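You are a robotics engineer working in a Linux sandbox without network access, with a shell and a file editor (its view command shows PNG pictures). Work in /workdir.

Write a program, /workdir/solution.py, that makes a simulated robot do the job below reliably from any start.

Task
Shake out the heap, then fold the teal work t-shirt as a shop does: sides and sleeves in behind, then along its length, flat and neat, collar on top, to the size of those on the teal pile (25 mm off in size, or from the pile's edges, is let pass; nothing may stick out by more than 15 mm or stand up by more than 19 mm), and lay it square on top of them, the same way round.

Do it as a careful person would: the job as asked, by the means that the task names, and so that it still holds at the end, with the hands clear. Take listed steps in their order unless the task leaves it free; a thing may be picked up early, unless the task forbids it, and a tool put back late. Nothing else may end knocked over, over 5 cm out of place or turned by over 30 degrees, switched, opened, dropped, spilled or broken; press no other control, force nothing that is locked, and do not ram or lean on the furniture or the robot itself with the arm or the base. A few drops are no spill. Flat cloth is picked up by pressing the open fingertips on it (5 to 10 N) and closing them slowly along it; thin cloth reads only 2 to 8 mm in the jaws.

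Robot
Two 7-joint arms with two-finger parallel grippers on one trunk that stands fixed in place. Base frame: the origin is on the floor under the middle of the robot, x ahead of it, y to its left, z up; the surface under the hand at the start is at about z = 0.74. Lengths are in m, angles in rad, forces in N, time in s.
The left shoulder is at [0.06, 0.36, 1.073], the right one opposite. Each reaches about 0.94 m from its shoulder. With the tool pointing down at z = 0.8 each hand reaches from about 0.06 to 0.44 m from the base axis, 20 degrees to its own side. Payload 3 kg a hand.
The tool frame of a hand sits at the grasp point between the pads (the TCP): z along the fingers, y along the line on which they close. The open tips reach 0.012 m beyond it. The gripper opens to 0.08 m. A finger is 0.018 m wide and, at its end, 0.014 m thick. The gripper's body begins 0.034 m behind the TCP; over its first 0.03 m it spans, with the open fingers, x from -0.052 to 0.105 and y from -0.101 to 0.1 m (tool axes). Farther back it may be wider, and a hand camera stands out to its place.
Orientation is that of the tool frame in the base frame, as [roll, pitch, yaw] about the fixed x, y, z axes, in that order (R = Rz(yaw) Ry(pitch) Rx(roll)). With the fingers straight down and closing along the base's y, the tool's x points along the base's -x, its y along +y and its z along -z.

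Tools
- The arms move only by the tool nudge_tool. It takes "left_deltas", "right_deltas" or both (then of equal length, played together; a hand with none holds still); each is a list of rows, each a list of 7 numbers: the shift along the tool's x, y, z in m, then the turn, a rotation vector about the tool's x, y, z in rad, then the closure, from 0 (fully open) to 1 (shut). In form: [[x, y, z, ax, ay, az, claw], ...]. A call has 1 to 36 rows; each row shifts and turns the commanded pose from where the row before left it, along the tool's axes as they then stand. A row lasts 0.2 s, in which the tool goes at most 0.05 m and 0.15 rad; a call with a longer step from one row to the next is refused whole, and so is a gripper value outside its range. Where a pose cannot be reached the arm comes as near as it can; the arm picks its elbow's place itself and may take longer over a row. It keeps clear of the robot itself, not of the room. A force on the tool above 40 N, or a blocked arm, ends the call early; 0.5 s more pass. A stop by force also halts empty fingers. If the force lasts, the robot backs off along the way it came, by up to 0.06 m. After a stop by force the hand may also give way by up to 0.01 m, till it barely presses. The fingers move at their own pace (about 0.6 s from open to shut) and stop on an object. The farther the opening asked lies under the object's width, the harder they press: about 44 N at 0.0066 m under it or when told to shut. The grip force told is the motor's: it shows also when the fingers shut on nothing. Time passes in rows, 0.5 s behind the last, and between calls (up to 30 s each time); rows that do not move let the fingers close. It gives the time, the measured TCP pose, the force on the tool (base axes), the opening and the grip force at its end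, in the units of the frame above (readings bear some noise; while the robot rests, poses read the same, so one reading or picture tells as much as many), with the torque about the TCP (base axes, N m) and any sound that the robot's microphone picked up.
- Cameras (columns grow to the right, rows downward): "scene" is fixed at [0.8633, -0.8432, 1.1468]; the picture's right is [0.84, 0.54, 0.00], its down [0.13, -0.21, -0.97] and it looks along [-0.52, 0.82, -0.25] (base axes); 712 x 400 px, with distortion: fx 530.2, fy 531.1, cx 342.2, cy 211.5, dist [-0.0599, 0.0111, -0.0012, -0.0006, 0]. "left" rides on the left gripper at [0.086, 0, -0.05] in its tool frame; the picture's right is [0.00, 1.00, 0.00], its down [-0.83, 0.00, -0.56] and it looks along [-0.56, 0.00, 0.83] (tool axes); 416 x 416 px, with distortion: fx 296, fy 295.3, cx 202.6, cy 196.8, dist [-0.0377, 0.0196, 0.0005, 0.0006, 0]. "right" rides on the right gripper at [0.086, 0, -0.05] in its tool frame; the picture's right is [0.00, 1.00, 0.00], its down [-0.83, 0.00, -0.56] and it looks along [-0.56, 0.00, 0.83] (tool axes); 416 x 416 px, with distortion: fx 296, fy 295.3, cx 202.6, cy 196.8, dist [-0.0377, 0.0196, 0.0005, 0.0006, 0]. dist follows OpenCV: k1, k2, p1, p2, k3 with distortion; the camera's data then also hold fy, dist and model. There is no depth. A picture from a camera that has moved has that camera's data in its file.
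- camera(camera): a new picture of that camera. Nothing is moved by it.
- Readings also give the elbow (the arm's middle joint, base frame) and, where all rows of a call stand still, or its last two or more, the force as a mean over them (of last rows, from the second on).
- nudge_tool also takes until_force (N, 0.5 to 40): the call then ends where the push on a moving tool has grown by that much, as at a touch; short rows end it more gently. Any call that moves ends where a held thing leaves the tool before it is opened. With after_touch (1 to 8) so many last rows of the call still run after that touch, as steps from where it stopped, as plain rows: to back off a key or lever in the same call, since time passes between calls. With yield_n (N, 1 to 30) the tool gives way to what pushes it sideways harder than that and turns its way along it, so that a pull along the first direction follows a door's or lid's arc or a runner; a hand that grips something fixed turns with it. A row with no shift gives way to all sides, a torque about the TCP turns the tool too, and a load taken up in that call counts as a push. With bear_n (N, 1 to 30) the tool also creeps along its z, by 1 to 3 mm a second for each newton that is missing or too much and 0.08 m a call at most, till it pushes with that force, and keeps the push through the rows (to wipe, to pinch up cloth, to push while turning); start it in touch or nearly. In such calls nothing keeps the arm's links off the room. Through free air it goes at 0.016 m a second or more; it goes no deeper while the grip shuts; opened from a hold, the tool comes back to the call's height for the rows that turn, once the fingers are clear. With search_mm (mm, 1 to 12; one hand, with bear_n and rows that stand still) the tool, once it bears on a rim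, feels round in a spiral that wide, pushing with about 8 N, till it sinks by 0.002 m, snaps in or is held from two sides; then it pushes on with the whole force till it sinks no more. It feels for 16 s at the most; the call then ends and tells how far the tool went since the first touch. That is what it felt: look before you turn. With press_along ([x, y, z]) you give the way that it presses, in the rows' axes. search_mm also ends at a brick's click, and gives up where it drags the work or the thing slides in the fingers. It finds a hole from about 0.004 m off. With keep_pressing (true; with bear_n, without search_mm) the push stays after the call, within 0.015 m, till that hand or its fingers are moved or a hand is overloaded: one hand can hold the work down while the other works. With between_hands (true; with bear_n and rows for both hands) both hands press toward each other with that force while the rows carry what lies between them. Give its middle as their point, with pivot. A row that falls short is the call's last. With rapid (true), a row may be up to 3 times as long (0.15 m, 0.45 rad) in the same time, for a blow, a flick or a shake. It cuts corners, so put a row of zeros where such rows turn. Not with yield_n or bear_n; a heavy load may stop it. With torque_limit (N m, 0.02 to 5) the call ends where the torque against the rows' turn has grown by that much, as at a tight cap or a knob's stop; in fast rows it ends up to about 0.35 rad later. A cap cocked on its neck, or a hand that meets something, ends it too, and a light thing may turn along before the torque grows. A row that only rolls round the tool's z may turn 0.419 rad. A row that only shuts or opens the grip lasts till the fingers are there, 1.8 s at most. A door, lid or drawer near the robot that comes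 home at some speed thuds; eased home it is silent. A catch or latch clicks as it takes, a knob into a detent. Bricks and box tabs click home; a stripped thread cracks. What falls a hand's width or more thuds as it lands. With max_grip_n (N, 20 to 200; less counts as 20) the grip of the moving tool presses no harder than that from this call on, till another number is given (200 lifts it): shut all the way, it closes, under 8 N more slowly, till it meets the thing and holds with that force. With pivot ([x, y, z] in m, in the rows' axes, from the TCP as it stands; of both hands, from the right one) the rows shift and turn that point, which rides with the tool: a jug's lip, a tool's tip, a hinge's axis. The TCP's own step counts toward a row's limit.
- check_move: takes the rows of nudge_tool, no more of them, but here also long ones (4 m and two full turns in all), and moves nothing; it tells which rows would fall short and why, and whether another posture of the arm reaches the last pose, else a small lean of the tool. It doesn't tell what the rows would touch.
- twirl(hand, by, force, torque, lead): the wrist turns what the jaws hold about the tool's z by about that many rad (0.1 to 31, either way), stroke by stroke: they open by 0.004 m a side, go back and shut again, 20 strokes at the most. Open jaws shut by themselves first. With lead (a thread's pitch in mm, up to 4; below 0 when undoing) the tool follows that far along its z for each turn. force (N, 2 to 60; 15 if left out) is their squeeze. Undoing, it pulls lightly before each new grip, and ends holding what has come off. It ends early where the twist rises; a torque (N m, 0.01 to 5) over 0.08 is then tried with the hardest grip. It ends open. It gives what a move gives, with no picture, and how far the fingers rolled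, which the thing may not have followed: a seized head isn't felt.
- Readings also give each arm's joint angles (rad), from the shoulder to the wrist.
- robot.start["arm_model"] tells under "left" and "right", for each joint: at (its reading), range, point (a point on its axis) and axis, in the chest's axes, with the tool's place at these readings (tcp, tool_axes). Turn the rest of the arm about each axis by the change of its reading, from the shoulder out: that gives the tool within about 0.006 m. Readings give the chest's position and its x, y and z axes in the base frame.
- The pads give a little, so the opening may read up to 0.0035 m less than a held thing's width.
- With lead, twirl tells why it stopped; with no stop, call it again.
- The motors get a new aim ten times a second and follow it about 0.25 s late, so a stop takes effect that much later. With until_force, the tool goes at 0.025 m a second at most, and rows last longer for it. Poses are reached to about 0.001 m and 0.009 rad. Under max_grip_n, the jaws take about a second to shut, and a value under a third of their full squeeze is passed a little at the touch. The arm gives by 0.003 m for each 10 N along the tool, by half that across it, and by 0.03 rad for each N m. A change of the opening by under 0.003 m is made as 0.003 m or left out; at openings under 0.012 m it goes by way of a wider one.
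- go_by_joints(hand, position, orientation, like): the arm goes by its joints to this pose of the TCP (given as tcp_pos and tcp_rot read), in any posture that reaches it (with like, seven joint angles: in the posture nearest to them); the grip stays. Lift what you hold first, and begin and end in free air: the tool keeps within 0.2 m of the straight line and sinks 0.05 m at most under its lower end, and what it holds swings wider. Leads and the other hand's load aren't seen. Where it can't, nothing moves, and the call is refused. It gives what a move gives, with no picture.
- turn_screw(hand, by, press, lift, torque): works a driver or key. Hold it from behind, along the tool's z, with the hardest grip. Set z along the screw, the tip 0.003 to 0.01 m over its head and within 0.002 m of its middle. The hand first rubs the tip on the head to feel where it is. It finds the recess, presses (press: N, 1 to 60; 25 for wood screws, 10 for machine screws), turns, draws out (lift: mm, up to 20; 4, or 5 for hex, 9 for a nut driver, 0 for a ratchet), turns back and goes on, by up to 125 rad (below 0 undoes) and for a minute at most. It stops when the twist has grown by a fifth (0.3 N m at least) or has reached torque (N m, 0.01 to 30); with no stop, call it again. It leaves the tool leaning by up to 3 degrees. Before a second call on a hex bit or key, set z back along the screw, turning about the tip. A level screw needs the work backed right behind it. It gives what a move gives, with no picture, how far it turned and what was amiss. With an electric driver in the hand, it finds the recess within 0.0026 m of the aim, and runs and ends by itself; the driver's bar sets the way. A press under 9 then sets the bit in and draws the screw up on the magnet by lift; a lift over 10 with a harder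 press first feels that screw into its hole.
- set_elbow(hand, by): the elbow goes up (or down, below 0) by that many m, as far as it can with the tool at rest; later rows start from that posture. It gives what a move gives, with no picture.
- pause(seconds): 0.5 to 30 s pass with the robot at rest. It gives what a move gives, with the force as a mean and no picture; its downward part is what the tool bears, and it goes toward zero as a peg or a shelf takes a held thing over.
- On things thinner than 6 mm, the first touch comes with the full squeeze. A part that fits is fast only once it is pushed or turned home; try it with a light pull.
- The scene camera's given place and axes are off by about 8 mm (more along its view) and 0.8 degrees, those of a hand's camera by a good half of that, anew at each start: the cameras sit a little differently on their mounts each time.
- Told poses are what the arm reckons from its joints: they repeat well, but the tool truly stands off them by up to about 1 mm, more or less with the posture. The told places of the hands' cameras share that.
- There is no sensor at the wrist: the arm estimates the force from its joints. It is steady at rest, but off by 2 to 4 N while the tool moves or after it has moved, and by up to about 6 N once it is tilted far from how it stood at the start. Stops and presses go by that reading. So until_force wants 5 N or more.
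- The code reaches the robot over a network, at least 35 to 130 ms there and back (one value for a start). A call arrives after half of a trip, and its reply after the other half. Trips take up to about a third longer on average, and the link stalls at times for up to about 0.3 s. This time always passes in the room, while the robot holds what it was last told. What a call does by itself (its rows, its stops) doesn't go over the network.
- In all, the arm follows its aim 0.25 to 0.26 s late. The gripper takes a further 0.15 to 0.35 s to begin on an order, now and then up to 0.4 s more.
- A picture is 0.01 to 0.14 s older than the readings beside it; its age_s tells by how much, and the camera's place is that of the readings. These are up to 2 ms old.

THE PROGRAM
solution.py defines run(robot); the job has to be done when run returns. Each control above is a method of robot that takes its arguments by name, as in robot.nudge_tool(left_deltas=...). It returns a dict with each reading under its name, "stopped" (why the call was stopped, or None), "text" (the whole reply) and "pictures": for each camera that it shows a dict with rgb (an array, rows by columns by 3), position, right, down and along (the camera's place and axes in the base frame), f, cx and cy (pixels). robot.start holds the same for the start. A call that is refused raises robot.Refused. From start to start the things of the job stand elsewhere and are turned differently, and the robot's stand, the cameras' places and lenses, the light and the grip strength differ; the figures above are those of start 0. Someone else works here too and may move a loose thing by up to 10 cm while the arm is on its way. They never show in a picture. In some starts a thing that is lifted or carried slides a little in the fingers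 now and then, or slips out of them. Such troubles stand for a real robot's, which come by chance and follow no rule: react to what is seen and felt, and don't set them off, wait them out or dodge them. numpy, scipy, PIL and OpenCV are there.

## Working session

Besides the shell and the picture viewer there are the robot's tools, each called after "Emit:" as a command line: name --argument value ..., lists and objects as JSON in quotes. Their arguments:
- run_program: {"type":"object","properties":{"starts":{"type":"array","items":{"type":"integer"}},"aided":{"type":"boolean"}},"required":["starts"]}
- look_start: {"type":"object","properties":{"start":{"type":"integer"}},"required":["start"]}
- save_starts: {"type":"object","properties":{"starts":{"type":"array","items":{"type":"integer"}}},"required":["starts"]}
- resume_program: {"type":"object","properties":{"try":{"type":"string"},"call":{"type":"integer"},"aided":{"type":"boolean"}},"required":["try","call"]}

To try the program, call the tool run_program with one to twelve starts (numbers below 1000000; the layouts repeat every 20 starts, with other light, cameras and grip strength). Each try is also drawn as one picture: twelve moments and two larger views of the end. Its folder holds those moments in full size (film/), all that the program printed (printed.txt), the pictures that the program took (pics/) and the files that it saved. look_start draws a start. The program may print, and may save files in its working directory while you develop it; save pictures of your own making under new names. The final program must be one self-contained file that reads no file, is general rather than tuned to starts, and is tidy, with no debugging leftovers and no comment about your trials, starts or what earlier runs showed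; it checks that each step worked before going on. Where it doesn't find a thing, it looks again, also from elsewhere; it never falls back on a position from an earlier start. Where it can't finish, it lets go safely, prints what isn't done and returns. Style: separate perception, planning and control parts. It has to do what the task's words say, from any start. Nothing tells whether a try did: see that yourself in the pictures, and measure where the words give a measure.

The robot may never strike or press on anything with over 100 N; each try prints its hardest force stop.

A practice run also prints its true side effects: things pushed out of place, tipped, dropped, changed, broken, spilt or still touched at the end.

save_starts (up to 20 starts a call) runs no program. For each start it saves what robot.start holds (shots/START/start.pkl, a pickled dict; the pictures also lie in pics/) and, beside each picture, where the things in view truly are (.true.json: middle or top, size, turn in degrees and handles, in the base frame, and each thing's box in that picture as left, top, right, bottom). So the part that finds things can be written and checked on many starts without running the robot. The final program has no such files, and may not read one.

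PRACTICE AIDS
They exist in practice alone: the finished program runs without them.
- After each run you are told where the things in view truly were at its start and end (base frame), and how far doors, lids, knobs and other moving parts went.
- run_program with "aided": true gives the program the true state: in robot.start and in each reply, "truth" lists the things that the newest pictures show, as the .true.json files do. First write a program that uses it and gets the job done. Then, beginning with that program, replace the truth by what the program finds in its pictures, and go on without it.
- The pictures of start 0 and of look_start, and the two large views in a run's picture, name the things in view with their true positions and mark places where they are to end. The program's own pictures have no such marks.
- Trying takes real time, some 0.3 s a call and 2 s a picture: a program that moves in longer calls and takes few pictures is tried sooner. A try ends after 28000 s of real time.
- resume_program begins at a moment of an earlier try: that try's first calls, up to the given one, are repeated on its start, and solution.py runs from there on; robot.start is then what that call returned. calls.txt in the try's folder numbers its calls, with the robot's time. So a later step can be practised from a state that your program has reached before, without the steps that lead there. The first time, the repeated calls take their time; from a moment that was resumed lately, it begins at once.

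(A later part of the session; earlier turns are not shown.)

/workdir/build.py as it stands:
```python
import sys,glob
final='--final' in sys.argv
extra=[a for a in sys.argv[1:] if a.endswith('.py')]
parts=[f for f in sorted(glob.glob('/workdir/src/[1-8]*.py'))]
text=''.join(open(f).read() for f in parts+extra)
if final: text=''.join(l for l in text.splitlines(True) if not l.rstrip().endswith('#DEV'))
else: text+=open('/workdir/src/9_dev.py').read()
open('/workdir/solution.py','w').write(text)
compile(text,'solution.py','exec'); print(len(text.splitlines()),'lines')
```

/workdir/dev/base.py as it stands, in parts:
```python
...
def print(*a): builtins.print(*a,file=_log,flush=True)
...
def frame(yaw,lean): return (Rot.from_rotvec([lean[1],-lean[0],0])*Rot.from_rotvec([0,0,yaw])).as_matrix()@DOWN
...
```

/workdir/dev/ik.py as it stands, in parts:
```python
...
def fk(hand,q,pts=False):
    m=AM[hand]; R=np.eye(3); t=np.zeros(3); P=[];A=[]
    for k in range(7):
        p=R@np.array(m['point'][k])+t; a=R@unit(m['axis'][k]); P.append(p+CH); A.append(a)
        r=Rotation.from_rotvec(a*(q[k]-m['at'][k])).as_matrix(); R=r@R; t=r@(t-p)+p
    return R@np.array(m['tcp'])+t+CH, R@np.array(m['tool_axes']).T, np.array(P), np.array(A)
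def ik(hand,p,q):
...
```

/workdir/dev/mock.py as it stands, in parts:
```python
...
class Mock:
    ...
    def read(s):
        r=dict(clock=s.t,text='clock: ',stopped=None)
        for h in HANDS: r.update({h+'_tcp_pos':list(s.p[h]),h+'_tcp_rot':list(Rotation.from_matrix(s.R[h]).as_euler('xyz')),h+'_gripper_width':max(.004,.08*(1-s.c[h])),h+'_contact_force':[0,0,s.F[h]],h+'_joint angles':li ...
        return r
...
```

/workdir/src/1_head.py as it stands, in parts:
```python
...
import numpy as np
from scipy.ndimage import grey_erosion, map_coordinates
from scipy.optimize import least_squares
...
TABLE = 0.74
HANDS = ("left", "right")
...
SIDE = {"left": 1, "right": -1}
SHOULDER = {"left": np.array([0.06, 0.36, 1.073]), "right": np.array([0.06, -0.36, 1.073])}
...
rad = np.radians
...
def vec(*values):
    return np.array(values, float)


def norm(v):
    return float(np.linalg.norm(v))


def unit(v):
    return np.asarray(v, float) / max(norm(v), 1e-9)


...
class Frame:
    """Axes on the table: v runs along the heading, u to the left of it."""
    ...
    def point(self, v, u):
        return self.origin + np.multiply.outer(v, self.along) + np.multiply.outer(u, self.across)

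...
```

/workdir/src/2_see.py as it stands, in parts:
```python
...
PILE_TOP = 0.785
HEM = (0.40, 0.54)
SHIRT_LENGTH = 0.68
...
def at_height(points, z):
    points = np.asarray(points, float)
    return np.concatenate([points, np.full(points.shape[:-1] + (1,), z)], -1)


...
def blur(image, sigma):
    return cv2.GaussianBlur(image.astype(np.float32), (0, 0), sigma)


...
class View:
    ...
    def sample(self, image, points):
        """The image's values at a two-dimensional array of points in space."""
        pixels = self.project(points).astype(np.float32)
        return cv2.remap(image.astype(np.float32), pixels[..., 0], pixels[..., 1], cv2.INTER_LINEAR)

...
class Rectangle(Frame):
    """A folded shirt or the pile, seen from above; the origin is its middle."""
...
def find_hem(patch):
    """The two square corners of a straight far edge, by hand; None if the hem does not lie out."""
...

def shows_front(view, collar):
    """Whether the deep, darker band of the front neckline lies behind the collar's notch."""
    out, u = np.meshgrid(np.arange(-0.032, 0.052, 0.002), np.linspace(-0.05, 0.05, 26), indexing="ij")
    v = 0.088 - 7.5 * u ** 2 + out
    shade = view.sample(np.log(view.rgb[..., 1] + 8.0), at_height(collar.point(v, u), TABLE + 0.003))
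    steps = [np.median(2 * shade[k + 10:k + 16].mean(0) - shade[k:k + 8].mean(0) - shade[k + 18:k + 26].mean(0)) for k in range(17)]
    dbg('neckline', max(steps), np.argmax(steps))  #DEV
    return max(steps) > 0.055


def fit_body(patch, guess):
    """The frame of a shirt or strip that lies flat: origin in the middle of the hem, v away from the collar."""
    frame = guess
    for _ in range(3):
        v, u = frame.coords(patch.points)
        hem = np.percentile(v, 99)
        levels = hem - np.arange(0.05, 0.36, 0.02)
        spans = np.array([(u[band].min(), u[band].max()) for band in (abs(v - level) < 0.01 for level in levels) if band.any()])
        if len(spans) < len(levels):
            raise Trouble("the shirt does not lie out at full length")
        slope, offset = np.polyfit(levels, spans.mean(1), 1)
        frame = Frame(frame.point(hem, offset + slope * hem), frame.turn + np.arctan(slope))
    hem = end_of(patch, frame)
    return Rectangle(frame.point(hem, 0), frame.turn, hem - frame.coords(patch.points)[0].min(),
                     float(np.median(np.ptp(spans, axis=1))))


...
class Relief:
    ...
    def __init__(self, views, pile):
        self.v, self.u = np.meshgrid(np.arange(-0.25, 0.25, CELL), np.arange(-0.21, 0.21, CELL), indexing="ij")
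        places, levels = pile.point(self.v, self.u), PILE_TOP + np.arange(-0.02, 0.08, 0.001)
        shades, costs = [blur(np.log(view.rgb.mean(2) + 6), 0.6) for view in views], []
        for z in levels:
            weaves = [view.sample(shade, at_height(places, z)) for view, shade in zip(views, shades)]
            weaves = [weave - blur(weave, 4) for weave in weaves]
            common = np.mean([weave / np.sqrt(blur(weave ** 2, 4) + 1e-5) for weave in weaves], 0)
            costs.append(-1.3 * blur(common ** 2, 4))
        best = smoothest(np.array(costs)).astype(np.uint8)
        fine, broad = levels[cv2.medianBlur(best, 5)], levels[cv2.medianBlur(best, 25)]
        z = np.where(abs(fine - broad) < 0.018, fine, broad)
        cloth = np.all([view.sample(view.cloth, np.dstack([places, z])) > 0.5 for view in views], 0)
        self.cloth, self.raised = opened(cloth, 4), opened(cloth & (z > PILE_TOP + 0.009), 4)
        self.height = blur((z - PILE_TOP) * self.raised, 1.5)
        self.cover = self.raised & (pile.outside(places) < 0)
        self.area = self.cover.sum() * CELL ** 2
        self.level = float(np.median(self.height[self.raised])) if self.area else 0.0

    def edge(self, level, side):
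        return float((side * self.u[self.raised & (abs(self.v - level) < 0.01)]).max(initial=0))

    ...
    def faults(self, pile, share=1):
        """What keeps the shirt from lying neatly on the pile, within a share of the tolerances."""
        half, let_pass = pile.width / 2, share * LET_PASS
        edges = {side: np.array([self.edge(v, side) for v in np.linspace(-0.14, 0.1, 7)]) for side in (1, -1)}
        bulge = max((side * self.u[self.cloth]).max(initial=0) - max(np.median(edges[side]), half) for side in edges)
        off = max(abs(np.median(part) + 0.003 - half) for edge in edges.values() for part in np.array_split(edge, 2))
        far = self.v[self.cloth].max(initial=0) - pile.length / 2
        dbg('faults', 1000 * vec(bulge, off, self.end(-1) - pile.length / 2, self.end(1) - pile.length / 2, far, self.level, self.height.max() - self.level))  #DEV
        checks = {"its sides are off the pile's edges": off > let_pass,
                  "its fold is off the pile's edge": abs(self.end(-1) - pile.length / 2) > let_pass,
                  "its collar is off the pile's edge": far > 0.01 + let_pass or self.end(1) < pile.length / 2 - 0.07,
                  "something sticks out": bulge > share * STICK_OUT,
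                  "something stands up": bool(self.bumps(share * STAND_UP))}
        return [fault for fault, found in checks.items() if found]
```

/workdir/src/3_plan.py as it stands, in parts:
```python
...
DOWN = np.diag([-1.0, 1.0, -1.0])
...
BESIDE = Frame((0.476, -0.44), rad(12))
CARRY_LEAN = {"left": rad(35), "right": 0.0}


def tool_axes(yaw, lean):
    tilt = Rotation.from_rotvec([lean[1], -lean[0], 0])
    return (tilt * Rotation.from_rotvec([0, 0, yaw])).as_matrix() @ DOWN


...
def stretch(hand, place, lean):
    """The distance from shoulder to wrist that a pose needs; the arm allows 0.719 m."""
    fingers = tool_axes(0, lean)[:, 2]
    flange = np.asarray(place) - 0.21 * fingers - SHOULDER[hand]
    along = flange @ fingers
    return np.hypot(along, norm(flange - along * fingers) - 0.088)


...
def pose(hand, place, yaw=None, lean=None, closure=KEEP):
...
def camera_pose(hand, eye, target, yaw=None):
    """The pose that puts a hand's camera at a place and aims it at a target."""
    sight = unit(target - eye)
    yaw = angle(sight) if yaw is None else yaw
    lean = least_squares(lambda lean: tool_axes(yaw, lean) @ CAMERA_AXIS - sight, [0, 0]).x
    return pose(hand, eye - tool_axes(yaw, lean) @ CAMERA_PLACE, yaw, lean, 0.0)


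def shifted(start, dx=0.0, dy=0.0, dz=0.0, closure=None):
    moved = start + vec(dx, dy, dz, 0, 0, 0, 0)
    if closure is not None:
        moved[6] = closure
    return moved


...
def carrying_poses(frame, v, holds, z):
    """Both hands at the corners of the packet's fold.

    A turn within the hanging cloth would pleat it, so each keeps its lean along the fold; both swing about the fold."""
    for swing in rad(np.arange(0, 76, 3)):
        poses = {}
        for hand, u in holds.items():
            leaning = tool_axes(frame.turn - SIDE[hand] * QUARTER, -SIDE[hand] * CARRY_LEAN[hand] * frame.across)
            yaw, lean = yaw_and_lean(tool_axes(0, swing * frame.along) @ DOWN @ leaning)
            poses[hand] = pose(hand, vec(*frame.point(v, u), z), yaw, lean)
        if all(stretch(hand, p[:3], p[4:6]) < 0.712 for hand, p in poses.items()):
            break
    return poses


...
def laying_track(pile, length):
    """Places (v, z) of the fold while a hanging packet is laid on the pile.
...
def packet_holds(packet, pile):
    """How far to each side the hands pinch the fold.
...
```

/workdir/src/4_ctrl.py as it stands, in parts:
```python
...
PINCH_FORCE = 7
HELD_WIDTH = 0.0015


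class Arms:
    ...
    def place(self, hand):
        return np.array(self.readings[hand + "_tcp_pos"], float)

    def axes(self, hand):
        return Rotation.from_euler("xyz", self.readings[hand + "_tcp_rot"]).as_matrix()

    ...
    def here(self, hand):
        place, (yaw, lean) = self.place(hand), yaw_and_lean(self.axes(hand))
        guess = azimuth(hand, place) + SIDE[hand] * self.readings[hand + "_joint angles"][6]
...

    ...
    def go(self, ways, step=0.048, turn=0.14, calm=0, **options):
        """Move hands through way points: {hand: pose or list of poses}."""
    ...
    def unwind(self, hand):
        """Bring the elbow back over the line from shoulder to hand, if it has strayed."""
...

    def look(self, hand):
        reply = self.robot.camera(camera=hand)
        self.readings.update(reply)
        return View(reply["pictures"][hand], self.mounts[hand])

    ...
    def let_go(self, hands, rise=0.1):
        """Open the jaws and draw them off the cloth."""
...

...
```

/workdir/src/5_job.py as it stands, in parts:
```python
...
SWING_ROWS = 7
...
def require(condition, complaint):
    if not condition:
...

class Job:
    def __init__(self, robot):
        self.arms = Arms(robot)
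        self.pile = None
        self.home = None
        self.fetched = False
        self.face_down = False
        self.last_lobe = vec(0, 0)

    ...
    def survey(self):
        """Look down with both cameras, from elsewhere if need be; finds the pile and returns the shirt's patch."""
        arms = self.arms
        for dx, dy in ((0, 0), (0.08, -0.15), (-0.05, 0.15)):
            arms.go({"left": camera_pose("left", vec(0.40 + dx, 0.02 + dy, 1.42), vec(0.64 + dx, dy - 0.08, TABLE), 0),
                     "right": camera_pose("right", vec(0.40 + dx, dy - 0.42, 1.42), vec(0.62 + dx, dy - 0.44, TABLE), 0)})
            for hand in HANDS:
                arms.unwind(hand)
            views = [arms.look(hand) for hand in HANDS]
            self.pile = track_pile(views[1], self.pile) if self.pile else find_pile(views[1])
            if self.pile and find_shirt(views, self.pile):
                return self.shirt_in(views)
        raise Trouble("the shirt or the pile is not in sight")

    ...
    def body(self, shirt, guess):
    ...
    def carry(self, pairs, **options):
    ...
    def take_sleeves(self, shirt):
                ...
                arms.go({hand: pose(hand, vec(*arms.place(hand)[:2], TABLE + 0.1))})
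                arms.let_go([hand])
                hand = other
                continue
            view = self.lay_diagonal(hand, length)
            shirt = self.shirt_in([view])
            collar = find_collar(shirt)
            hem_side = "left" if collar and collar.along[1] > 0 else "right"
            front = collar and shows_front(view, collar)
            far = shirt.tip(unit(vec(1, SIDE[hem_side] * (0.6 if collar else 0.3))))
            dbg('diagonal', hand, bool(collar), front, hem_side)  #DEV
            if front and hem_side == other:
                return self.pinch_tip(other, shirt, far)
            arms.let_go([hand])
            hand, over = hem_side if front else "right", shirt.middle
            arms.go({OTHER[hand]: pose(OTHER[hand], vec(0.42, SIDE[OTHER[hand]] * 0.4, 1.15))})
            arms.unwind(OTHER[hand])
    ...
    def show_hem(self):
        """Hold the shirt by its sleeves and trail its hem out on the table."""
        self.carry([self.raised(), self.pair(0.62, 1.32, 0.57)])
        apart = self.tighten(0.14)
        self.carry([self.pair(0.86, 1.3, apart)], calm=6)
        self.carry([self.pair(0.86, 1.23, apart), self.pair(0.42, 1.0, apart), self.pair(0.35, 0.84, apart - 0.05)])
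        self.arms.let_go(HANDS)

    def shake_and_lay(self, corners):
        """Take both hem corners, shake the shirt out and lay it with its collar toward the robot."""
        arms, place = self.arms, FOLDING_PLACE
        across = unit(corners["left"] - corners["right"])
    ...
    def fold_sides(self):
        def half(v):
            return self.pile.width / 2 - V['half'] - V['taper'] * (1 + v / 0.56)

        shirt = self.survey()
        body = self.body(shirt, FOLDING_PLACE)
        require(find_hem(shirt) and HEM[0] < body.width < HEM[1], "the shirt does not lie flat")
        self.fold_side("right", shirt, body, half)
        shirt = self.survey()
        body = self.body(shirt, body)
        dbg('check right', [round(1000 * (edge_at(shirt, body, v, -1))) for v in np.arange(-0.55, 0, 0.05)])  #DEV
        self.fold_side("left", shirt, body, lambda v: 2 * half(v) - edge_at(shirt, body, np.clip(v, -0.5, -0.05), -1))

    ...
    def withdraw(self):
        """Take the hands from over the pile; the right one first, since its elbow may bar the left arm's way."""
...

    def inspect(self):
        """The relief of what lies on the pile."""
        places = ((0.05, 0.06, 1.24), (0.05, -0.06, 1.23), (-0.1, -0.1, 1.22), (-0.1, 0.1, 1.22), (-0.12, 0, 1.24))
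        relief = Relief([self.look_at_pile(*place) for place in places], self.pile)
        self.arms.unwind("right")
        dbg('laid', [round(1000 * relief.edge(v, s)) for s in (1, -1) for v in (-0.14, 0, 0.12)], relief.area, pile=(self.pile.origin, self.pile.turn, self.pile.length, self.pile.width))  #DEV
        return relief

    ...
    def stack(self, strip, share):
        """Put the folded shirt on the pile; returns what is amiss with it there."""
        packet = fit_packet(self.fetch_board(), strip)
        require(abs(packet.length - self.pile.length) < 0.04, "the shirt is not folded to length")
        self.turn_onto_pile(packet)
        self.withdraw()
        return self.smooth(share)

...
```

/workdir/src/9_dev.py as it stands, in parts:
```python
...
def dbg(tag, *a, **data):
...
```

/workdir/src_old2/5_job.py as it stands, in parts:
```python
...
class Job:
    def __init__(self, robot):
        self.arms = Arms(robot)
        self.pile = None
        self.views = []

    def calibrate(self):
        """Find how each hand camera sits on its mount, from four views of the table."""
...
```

```bash
cd /workdir; cat > /tmp/e.py <<'E'
exec(open('/workdir/dev/ik.py').read())
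print(np.array(AM['right']['range']).T)
for u in (0.02,0,-0.02):
    pile=Rectangle(BESIDE.point(0,u),BESIDE.turn,.352,.274); packet=Rectangle((.578,-.124),rad(8),.366,.277); holds=packet_holds(packet,pile); print(u,holds)
    for v,z in laying_track(pile,.366):
        p=carrying_poses(pile,v,holds,z); print('  ',round(v,3),round(z,3),p['left'][:3],'swing',round(np.degrees(norm(p['right'][4:6]))),'stretch',round(stretch('left',p['left'][:3],p['left'][4:6]),3))
def segs(hand,q):
    x,R,P,A=fk(hand,q); 
    def meet(i,j):
        M=np.c_[A[i],-A[j]]; t=np.linalg.lstsq(M,P[j]-P[i],rcond=None)[0]; return P[i]+t[0]*A[i]
    return np.array([SHOULDER[hand]-[0,0,.33],SHOULDER[hand],P[3],meet(4,5),x-.21*R[:,2],x])
for ql,qr in [([1.1,.8,.2,1.6,-.1,.2,-.1],[-.4,-.4,-.2,2.9,-.1,.6,-2.3]),([1.1,.8,.2,1.6,-.1,.2,-.1],[-.4,-.1,-.1,2.2,0,1,-.9]),([1,.8,.3,1.5,-.4,.2,.1],[1.5,0,-2,2,0,1.2,0]),([.3,-.1,.2,1.5,.3,1.7,.4],[0,.1,.7,2.1,-.2,.9,.2])]:
    a,b=segs('left',ql),segs('right',qr); print(a[2:].round(2).tolist(),b[2:].round(2).tolist())
    A=np.concatenate([np.linspace(p,q,20) for p,q in zip(a,a[1:])]);B=np.concatenate([np.linspace(p,q,20) for p,q in zip(b,b[1:])])
    Dm=np.linalg.norm(A[:,None]-B[None],axis=2); i,j=np.unravel_index(Dm.argmin(),Dm.shape); print('   gap',Dm.min().round(3),i/20,j/20,A[i],B[j])
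E
python3 /tmp/e.py; grep -h "\* push" runs/039_*/log.txt | cut -c1-90 | head -5;  for d in runs/039_*; do grep -B2 "\* packet" $d/log.txt | grep shirt | cut -c1-50; grep -A2 "let_go<turn_onto" $d/log.txt | grep "r p" | cut -c1-150; done
```

```text
[[-2.862 -1.728 -2.862  0.105 -2.862 -0.576 -3.648]
 [ 2.862  1.728  2.862  3.037  2.862  3.124  2.077]]
0.02 {'left': np.float64(0.07850000000000001), 'right': -0.07850000000000001}
   0.231 1.186 [ 0.681 -0.296  1.186] swing 39 stretch 0.71
   0.231 1.116 [ 0.681 -0.296  1.116] swing 27 stretch 0.709
   0.186 1.036 [ 0.637 -0.305  1.036] swing 0 stretch 0.707
   -0.012 0.865 [ 0.444 -0.346  0.865] swing 0 stretch 0.621
   -0.124 0.84 [ 0.334 -0.369  0.84 ] swing 0 stretch 0.598
   -0.154 0.823 [ 0.305 -0.376  0.823] swing 0 stretch 0.597
0 {'left': np.float64(0.07850000000000001), 'right': -0.07850000000000001}
   0.231 1.186 [ 0.686 -0.315  1.186] swing 57 stretch 0.711
   0.231 1.116 [ 0.686 -0.315  1.116] swing 42 stretch 0.71
   0.186 1.036 [ 0.642 -0.325  1.036] swing 12 stretch 0.709
   -0.012 0.865 [ 0.448 -0.366  0.865] swing 0 stretch 0.639
   -0.124 0.84 [ 0.338 -0.389  0.84 ] swing 0 stretch 0.617
   -0.154 0.823 [ 0.309 -0.395  0.823] swing 0 stretch 0.617
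-0.02 {'left': np.float64(0.08350000000000002), 'right': -0.07850000000000001}
   0.231 1.186 [ 0.689 -0.33   1.186] swing 75 stretch 0.715
   0.231 1.116 [ 0.689 -0.33   1.116] swing 60 stretch 0.712
   0.186 1.036 [ 0.645 -0.339  1.036] swing 24 stretch 0.709
   -0.012 0.865 [ 0.451 -0.38   0.865] swing 0 stretch 0.654
   -0.124 0.84 [ 0.342 -0.404  0.84 ] swing 0 stretch 0.632
   -0.154 0.823 [ 0.312 -0.41   0.823] swing 0 stretch 0.631
[[0.17, 0.1, 1.24], [0.25, -0.22, 1.01], [0.27, -0.28, 1.06], [0.29, -0.4, 0.88]] [[0.01, -0.36, 1.4], [0.27, -0.5, 1.14], [0.34, -0.54, 1.14], [0.35, -0.54, 0.93]]
   gap 0.169 4.95 4.95 [ 0.286 -0.396  0.885] [ 0.351 -0.545  0.933]
[[0.17, 0.1, 1.24], [0.25, -0.22, 1.01], [0.27, -0.28, 1.06], [0.29, -0.4, 0.88]] [[0.1, -0.39, 1.4], [0.43, -0.56, 1.27], [0.51, -0.61, 1.28], [0.52, -0.61, 1.07]]
   gap 0.219 4.4 0.7 [ 0.277 -0.332  0.988] [ 0.06  -0.36   0.986]
[[0.19, 0.11, 1.24], [0.28, -0.23, 1.05], [0.28, -0.29, 1.11], [0.31, -0.42, 0.95]] [[0.13, -0.4, 1.39], [0.47, -0.58, 1.3], [0.55, -0.63, 1.3], [0.54, -0.62, 1.09]]
   gap 0.217 3.95 1.25 [ 0.277 -0.294  1.112] [ 0.079 -0.37   1.156]
[[0.1, 0.33, 1.4], [0.42, 0.15, 1.54], [0.5, 0.11, 1.55], [0.47, 0.05, 1.35]] [[0.15, -0.31, 1.38], [0.43, -0.07, 1.23], [0.49, -0.0, 1.24], [0.51, -0.01, 1.03]]
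   gap 0.122 4.95 3.95 [0.475 0.055 1.346] [ 0.486 -0.002  1.239]
  * push [ 0.497 -0.733] -6.317 [ 0.48 -0.46] 12.000 [[[ 0.5   -0.596], 4.214], [[ 0.48  -
  * push [ 0.484 -0.456] 10.892 [ 0.497 -0.733] -6.317 [[[ 0.501 -0.593], 3.022], [[ 0.497
  * push [ 0.524 -0.747] 4.669 [ 0.478 -0.447] 12.000 [[[ 0.505 -0.596], 9.112], [[ 0.478 
  * push [ 0.479 -0.445] 12.430 [ 0.524 -0.747] 4.669 [[[ 0.507 -0.595], 8.037], [[ 0.523 
  * push [ 0.526 -0.742] 4.842 [ 0.48  -0.459] 12.000 [[[ 0.507 -0.6  ], 10.075], [[ 0.48 
  * shirt [ 0.484 -0.456] 10.892 0.089
    r p=[ 0.347 -0.563  0.924] F=[-2.7, 2.6, -2.1] w=0.0503 q=[-2.7, 0.7, 1.9, 2.8, -0.9, 0.9, -1.7]
  * shirt [ 0.479 -0.442] 11.705 0.088
  * shirt [ 0.48  -0.455] 11.219 0.090
    r p=[ 0.344 -0.549  0.921] F=[0.3, 1.0, 0.5] w=0.0502 q=[-0.4, -0.4, -0.2, 2.9, -0.1, 0.6, -2.3]
    r p=[ 0.343 -0.564  0.924] F=[0.5, 1.2, -1.8] w=0.0495 q=[1.9, 0.4, -2.4, 2.9, 0.4, 0.7, -2.7]
  * shirt [ 0.48  -0.451] 14.142 0.089
    r p=[ 0.353 -0.574  0.923] F=[1.6, -0.9, -1.0] w=0.0497 q=[-0.7, -0.3, 0.1, 2.8, 0.0, 0.6, -2.5]
  * shirt [ 0.494 -0.45 ] 11.519 0.087
    r p=[ 0.36  -0.56   0.923] F=[-2.1, -0.1, 0.2] w=0.0502 q=[-2.6, 0.8, 1.9, 2.8, -1.0, 1.0, -1.7]
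  * shirt [ 0.477 -0.438] 11.899 0.088
    r p=[ 0.345 -0.551  0.922] F=[2.8, -0.1, -0.2] w=0.0503 q=[-0.4, -0.4, -0.2, 2.9, -0.1, 0.6, -2.3]
  * shirt [ 0.475 -0.443] 13.977 0.089
    r p=[ 0.344 -0.557  0.922] F=[-0.7, 0.0, 0.2] w=0.05 q=[-0.6, -0.3, 0.0, 2.9, 0.0, 0.6, -2.4]
  * shirt [ 0.48 -0.46] 11.769 0.090
  * shirt [ 0.475 -0.446] 13.623 0.085
    r p=[ 0.347 -0.573  0.922] F=[-0.9, 0.2, -1.3] w=0.05 q=[1.9, 0.4, -2.4, 2.8, 0.4, 0.6, -2.7]
    r p=[ 0.346 -0.559  0.921] F=[-0.5, -0.5, -1.7] w=0.0505 q=[-0.6, -0.3, -0.1, 2.9, -0.0, 0.6, -2.4]
  * shirt [ 0.47  -0.442] 12.223 0.088
  * shirt [ 0.471 -0.431] 13.795 0.088
    r p=[ 0.338 -0.558  0.922] F=[0.2, 0.2, -1.2] w=0.0496 q=[-0.5, -0.4, -0.1, 2.9, -0.1, 0.6, -2.3]
    r p=[ 0.34  -0.545  0.923] F=[-0.8, 0.5, -1.2] w=0.0499 q=[-0.4, -0.4, -0.2, 2.9, -0.1, 0.6, -2.3]
  * shirt [ 0.48  -0.452] 11.077 0.091
    r p=[ 0.344 -0.561  0.924] F=[-0.9, -0.2, -0.7] w=0.0498 q=[1.9, 0.4, -2.5, 2.9, 0.4, 0.7, -2.7]
  * shirt [ 0.483 -0.465] 10.989 0.092
  * shirt [ 0.476 -0.434] 11.373 0.089
    r p=[ 0.348 -0.576  0.921] F=[1.3, 0.7, 1.7] w=0.0499 q=[-2.7, 0.7, 1.9, 2.8, -0.9, 0.8, -1.8]
    r p=[ 0.34  -0.543  0.923] F=[0.4, 0.7, 2.1] w=0.0497 q=[-0.6, -0.4, 0.0, 2.9, 0.0, 0.6, -2.4]
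  * shirt [ 0.475 -0.455] 12.174 0.089
    r p=[ 0.34  -0.563  0.924] F=[0.5, 0.0, 1.5] w=0.0499 q=[-2.6, 0.9, 1.9, 2.8, -1.1, 1.1, -1.7]
  * shirt [ 0.478 -0.461] 13.653 0.087
    r p=[ 0.347 -0.574  0.925] F=[1.1, -0.5, 0.1] w=0.0496 q=[-2.7, 0.7, 1.9, 2.8, -0.9, 0.9, -1.8]
```

```bash
cd /workdir; python3 - <<'E'
def sub(f,a,b,n=1):
    s=open(f).read(); assert s.count(a)==1,(f,a,s.count(a)); open(f,'w').write(s.replace(a,b))
J,C,P,S='src/5_job.py','src/4_ctrl.py','src/3_plan.py','src/2_see.py'
s=open(S).read(); a=s.index('def shows_front('); b=s.index('def fit_body(')
s=s[:a]+'''def shows_front(view, collar, z):
    """Whether the dark seam of the deep front neckline curves behind a collar (v into the cloth)."""
    millimetres = np.meshgrid(np.arange(150), np.arange(-140, 140), indexing="ij")
    points = at_height(collar.point(*np.array(millimetres) / 1000), z)
    shade = view.sample(np.log(view.rgb.mean(2) + 8), points)
    darker = gaussian_filter(shade, (5, 1.5)) - gaussian_filter(shade, 1.5)
    seam = np.clip(darker / 0.02, -1, 1) * (blur(view.sample(view.cloth, points), 3) > 0.97)
    u, depths, middles = np.arange(-55, 56, 2), np.arange(55, 120)[:, None, None], np.arange(80, 201, 2)[:, None]
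    curves = [np.round(bend * u ** 2 + tilt * u).astype(int) for bend in (0.0075, 0.0095, 0.0115) for tilt in np.linspace(-0.2, 0.2, 5)]
    scores = [np.min([third.mean(-1) for third in np.array_split(seam[depths - curve, middles + u], 3, -1)], 0) for curve in curves]
    dbg('neckline', np.max(scores))  #DEV
    return np.max(scores) > 0.53


'''+s[b:]
open(S,'w').write(s)
sub('src/1_head.py','import grey_erosion, map','import gaussian_filter, grey_erosion, map')
sub(J,'shows_front(view, collar)','shows_front(view, collar, TABLE + 0.003)')
sub(S,'''        self.level = float(np.median(self.height[self.raised])) if self.area else 0.0
''','''        self.level = float(np.median(self.height[self.raised])) if self.area else 0.0
        collar = Frame(pile.point(pile.length / 2 + 0.008, 0), pile.turn + np.pi)
        self.face_up = any(shows_front(view, collar, PILE_TOP + 0.012) for view in views[:2])
''')
sub(S,'''        checks = {"its sides''','''        checks = {"its collar is not on top": not self.face_up,
                  "its sides''')
# flat check
sub(J,'''        require(find_hem(shirt) and HEM[0] < body.width < HEM[1], "the shirt does not lie flat")
''','''        require(find_hem(shirt) and HEM[0] < body.width < HEM[1], "the shirt does not lie flat")
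        self.face_down = not shows_front(self.views[0], Frame(body.point(-SHIRT_LENGTH, 0), body.turn), TABLE + 0.004)
        require(self.face_down, "the shirt lies face up")
''')
sub(J,'''            views = [arms.look(hand) for hand in HANDS]
''','''            self.views = views = [arms.look(hand) for hand in HANDS]
''')
sub(J,'''        self.pile = None
''','''        self.views = []
        self.pile = None
''')
# swing share
sub(P,'''    A turn within the hanging cloth would pleat it, so each keeps its lean along the fold; both swing about the fold."""''',
'''    A turn within the hanging cloth would pleat it, so each keeps its lean along the fold. They swing about the fold
    as far as their reach needs; the right one less, which keeps its wrist off its stops."""''')
sub(P,"tool_axes(0, swing * frame.along) @ DOWN @ leaning","tool_axes(0, CARRY_SWING[hand] * swing * frame.along) @ DOWN @ leaning")
sub(P,'''CARRY_LEAN = {"left": rad(35), "right": 0.0}
''','''CARRY_LEAN = {"left": rad(35), "right": 0.0}
CARRY_SWING = {"left": 1.0, "right": 0.5}
''')
s=open(J).read(); a=s.index('        arms.let_go(HANDS)\n\n    def withdraw'); b=s.index('    def inspect(')
s=s[:a]+'''        arms.let_go(HANDS)
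        arms.go({"left": [shifted(arms.here("left"), 0.12, 0.08, 0.03), parked("left")]})
        arms.unwind("right")

'''+s[b:]
s=s.replace('        self.withdraw()\n','')
open(J,'w').write(s)
sub(P,'''def shifted(''','''def parked(hand):
    """A hand on its own side, out of the other's way."""
    return pose(hand, vec(0.42, 0.4 * SIDE[hand], 1.2))


def shifted(''')
sub(C,'''    def look(self, hand):''','''    def skeleton(self, hand):
        """Points along an arm: its column, upper arm, forearm and hand, ten of each."""
        tcp = self.place(hand)
        joints = [SHOULDER[hand] - vec(0, 0, 0.3), SHOULDER[hand], vec(*self.readings[hand + "_elbow"]),
                  tcp - 0.21 * self.axes(hand)[:, 2], tcp]
        return np.concatenate([np.linspace(a, b, 10) for a, b in zip(joints, joints[1:])])

    def part(self):
        """Where the arms have come close, move the hands straight away from the other arm."""
        for _ in range(6):
            gaps = self.skeleton("left")[:, None] - self.skeleton("right")
            nearest = np.unravel_index(np.linalg.norm(gaps, axis=2).argmin(), gaps.shape[:2])
            dbg('gap', norm(gaps[nearest]), nearest, unit(gaps[nearest]))  #DEV
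            if norm(gaps[nearest]) > ARM_GAP:
                return
            for hand, index in zip(HANDS, nearest):
                step = 0.03 * SIDE[hand] * unit(gaps[nearest])
                step[2] = max(step[2], min(0, TABLE + 0.15 - self.place(hand)[2]))
                if index >= 20:
                    with contextlib.suppress(Trouble):
                        self.go({hand: shifted(self.here(hand), *step)})

    def look(self, hand):''')
sub(C,'HELD_WIDTH = 0.0015\n','HELD_WIDTH = 0.0015\nARM_GAP = 0.28\n')
E
cat > dev/t40.py <<'E'
def run(robot):
    job = Job(robot); arms = job.arms
    def reset():
        for hand in HANDS:
            with contextlib.suppress(Trouble): arms.go({hand: parked(hand)}, slack=1)
        for hand in HANDS: arms.unwind(hand)
    def lay(u, share, turn=12):
        dbg('=== LAY', u, share, turn); CARRY_SWING['right'] = share
        pile = Rectangle(BESIDE.point(0, u), rad(turn), .352, .274); packet = Rectangle((.578, -.124), rad(8), .366, .277); holds = packet_holds(packet, pile)
        job.carry([carrying_poses(packet, -0.016, holds, 1.0), carrying_poses(packet, -0.016, holds, 0.86)])
        lift = [carrying_poses(packet, v, holds, TABLE + up) for v, up in ((0, 0.27), (0.03, packet.length + 0.09))]
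        track = [carrying_poses(pile, v, holds, z) for v, z in laying_track(pile, packet.length)]
        job.carry(lift + track[:1], calm=SWING_ROWS); job.carry(track[1:], step=0.03); arms.let_go(HANDS)
    def guard(f):
        try: f()
        except Trouble as t: dbg('TROUBLE', t)
    def leave(): arms.go({"left": [shifted(arms.here("left"), 0.12, 0.08, 0.03), parked("left")]}); arms.unwind("right")
    for u, share, turn in ((-0.02, 0.5, 12), (-0.035, 0.5, 10), (-0.01, 0.5, 15), (0.02, 0.5, 12), (-0.012, 1, 12), (-0.016, 1, 13), (-0.02, 1, 12)):
        reset(); guard(lambda: lay(u, share, turn)); guard(leave); arms.part()
    reset(); dbg('=== STUCK A')
    guard(lambda: lay(-0.012, 1)); guard(lambda: arms.go({"right": [shifted(arms.here("right"), 0.1, -0.03, 0.08), pose("right", vec(0.55, -0.62, 1.1))]}, slack=1))
    arms.part(); reset(); dbg('=== STUCK B')
    arms.go({"left": camera_pose("left", vec(0.40, 0.02, 1.42), vec(0.64, -0.08, TABLE), 0), "right": pose("right", vec(0.51, -0.097, 0.86))})
    guard(lambda: arms.go({"right": [pose("right", vec(0.528, 0.004, 1.0)), pose("right", vec(0.52, -0.14, 1.6), lean=rad(80))]}, calm=7))
    arms.part(); reset()
E
python3 build.py dev/t40.py
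```

```text
1493 lines
```

Emit:
run_program --starts '[100]' --aided true

```text
start 100: the program ran to its end; ended at 277 s after 92 calls; force stops 0; side effects: none; picture: runs/040_start100/film.png
truly, at the start (base frame, m): teal work t-shirt middle [0.519, -0.235, 0.781], its own corners (two of the hem, then the upper outer ends) [[0.424, -0.248, 0.749], [0.527, -0.213, 0.741], [0.433, -0.342, 0.748], [0.444, -0.171, 0.741]], the middle of its top edge [0.625, -0.27, 0.744], 12% lying open; folded teal t-shirt middle [0.501, -0.737, 0.778], turned -94.0 degrees; folded teal t-shirt middle [0.505, -0.751, 0.758], turned -97.0 degrees; laundry board middle [0.501, -0.743, 0.744], turned -95.0 degrees
truly, at the end (base frame, m): teal work t-shirt middle [0.519, -0.235, 0.781], its own corners (two of the hem, then the upper outer ends) [[0.424, -0.248, 0.749], [0.527, -0.213, 0.741], [0.433, -0.342, 0.748], [0.444, -0.171, 0.741]], the middle of its top edge [0.625, -0.27, 0.744], 12% lying open
```

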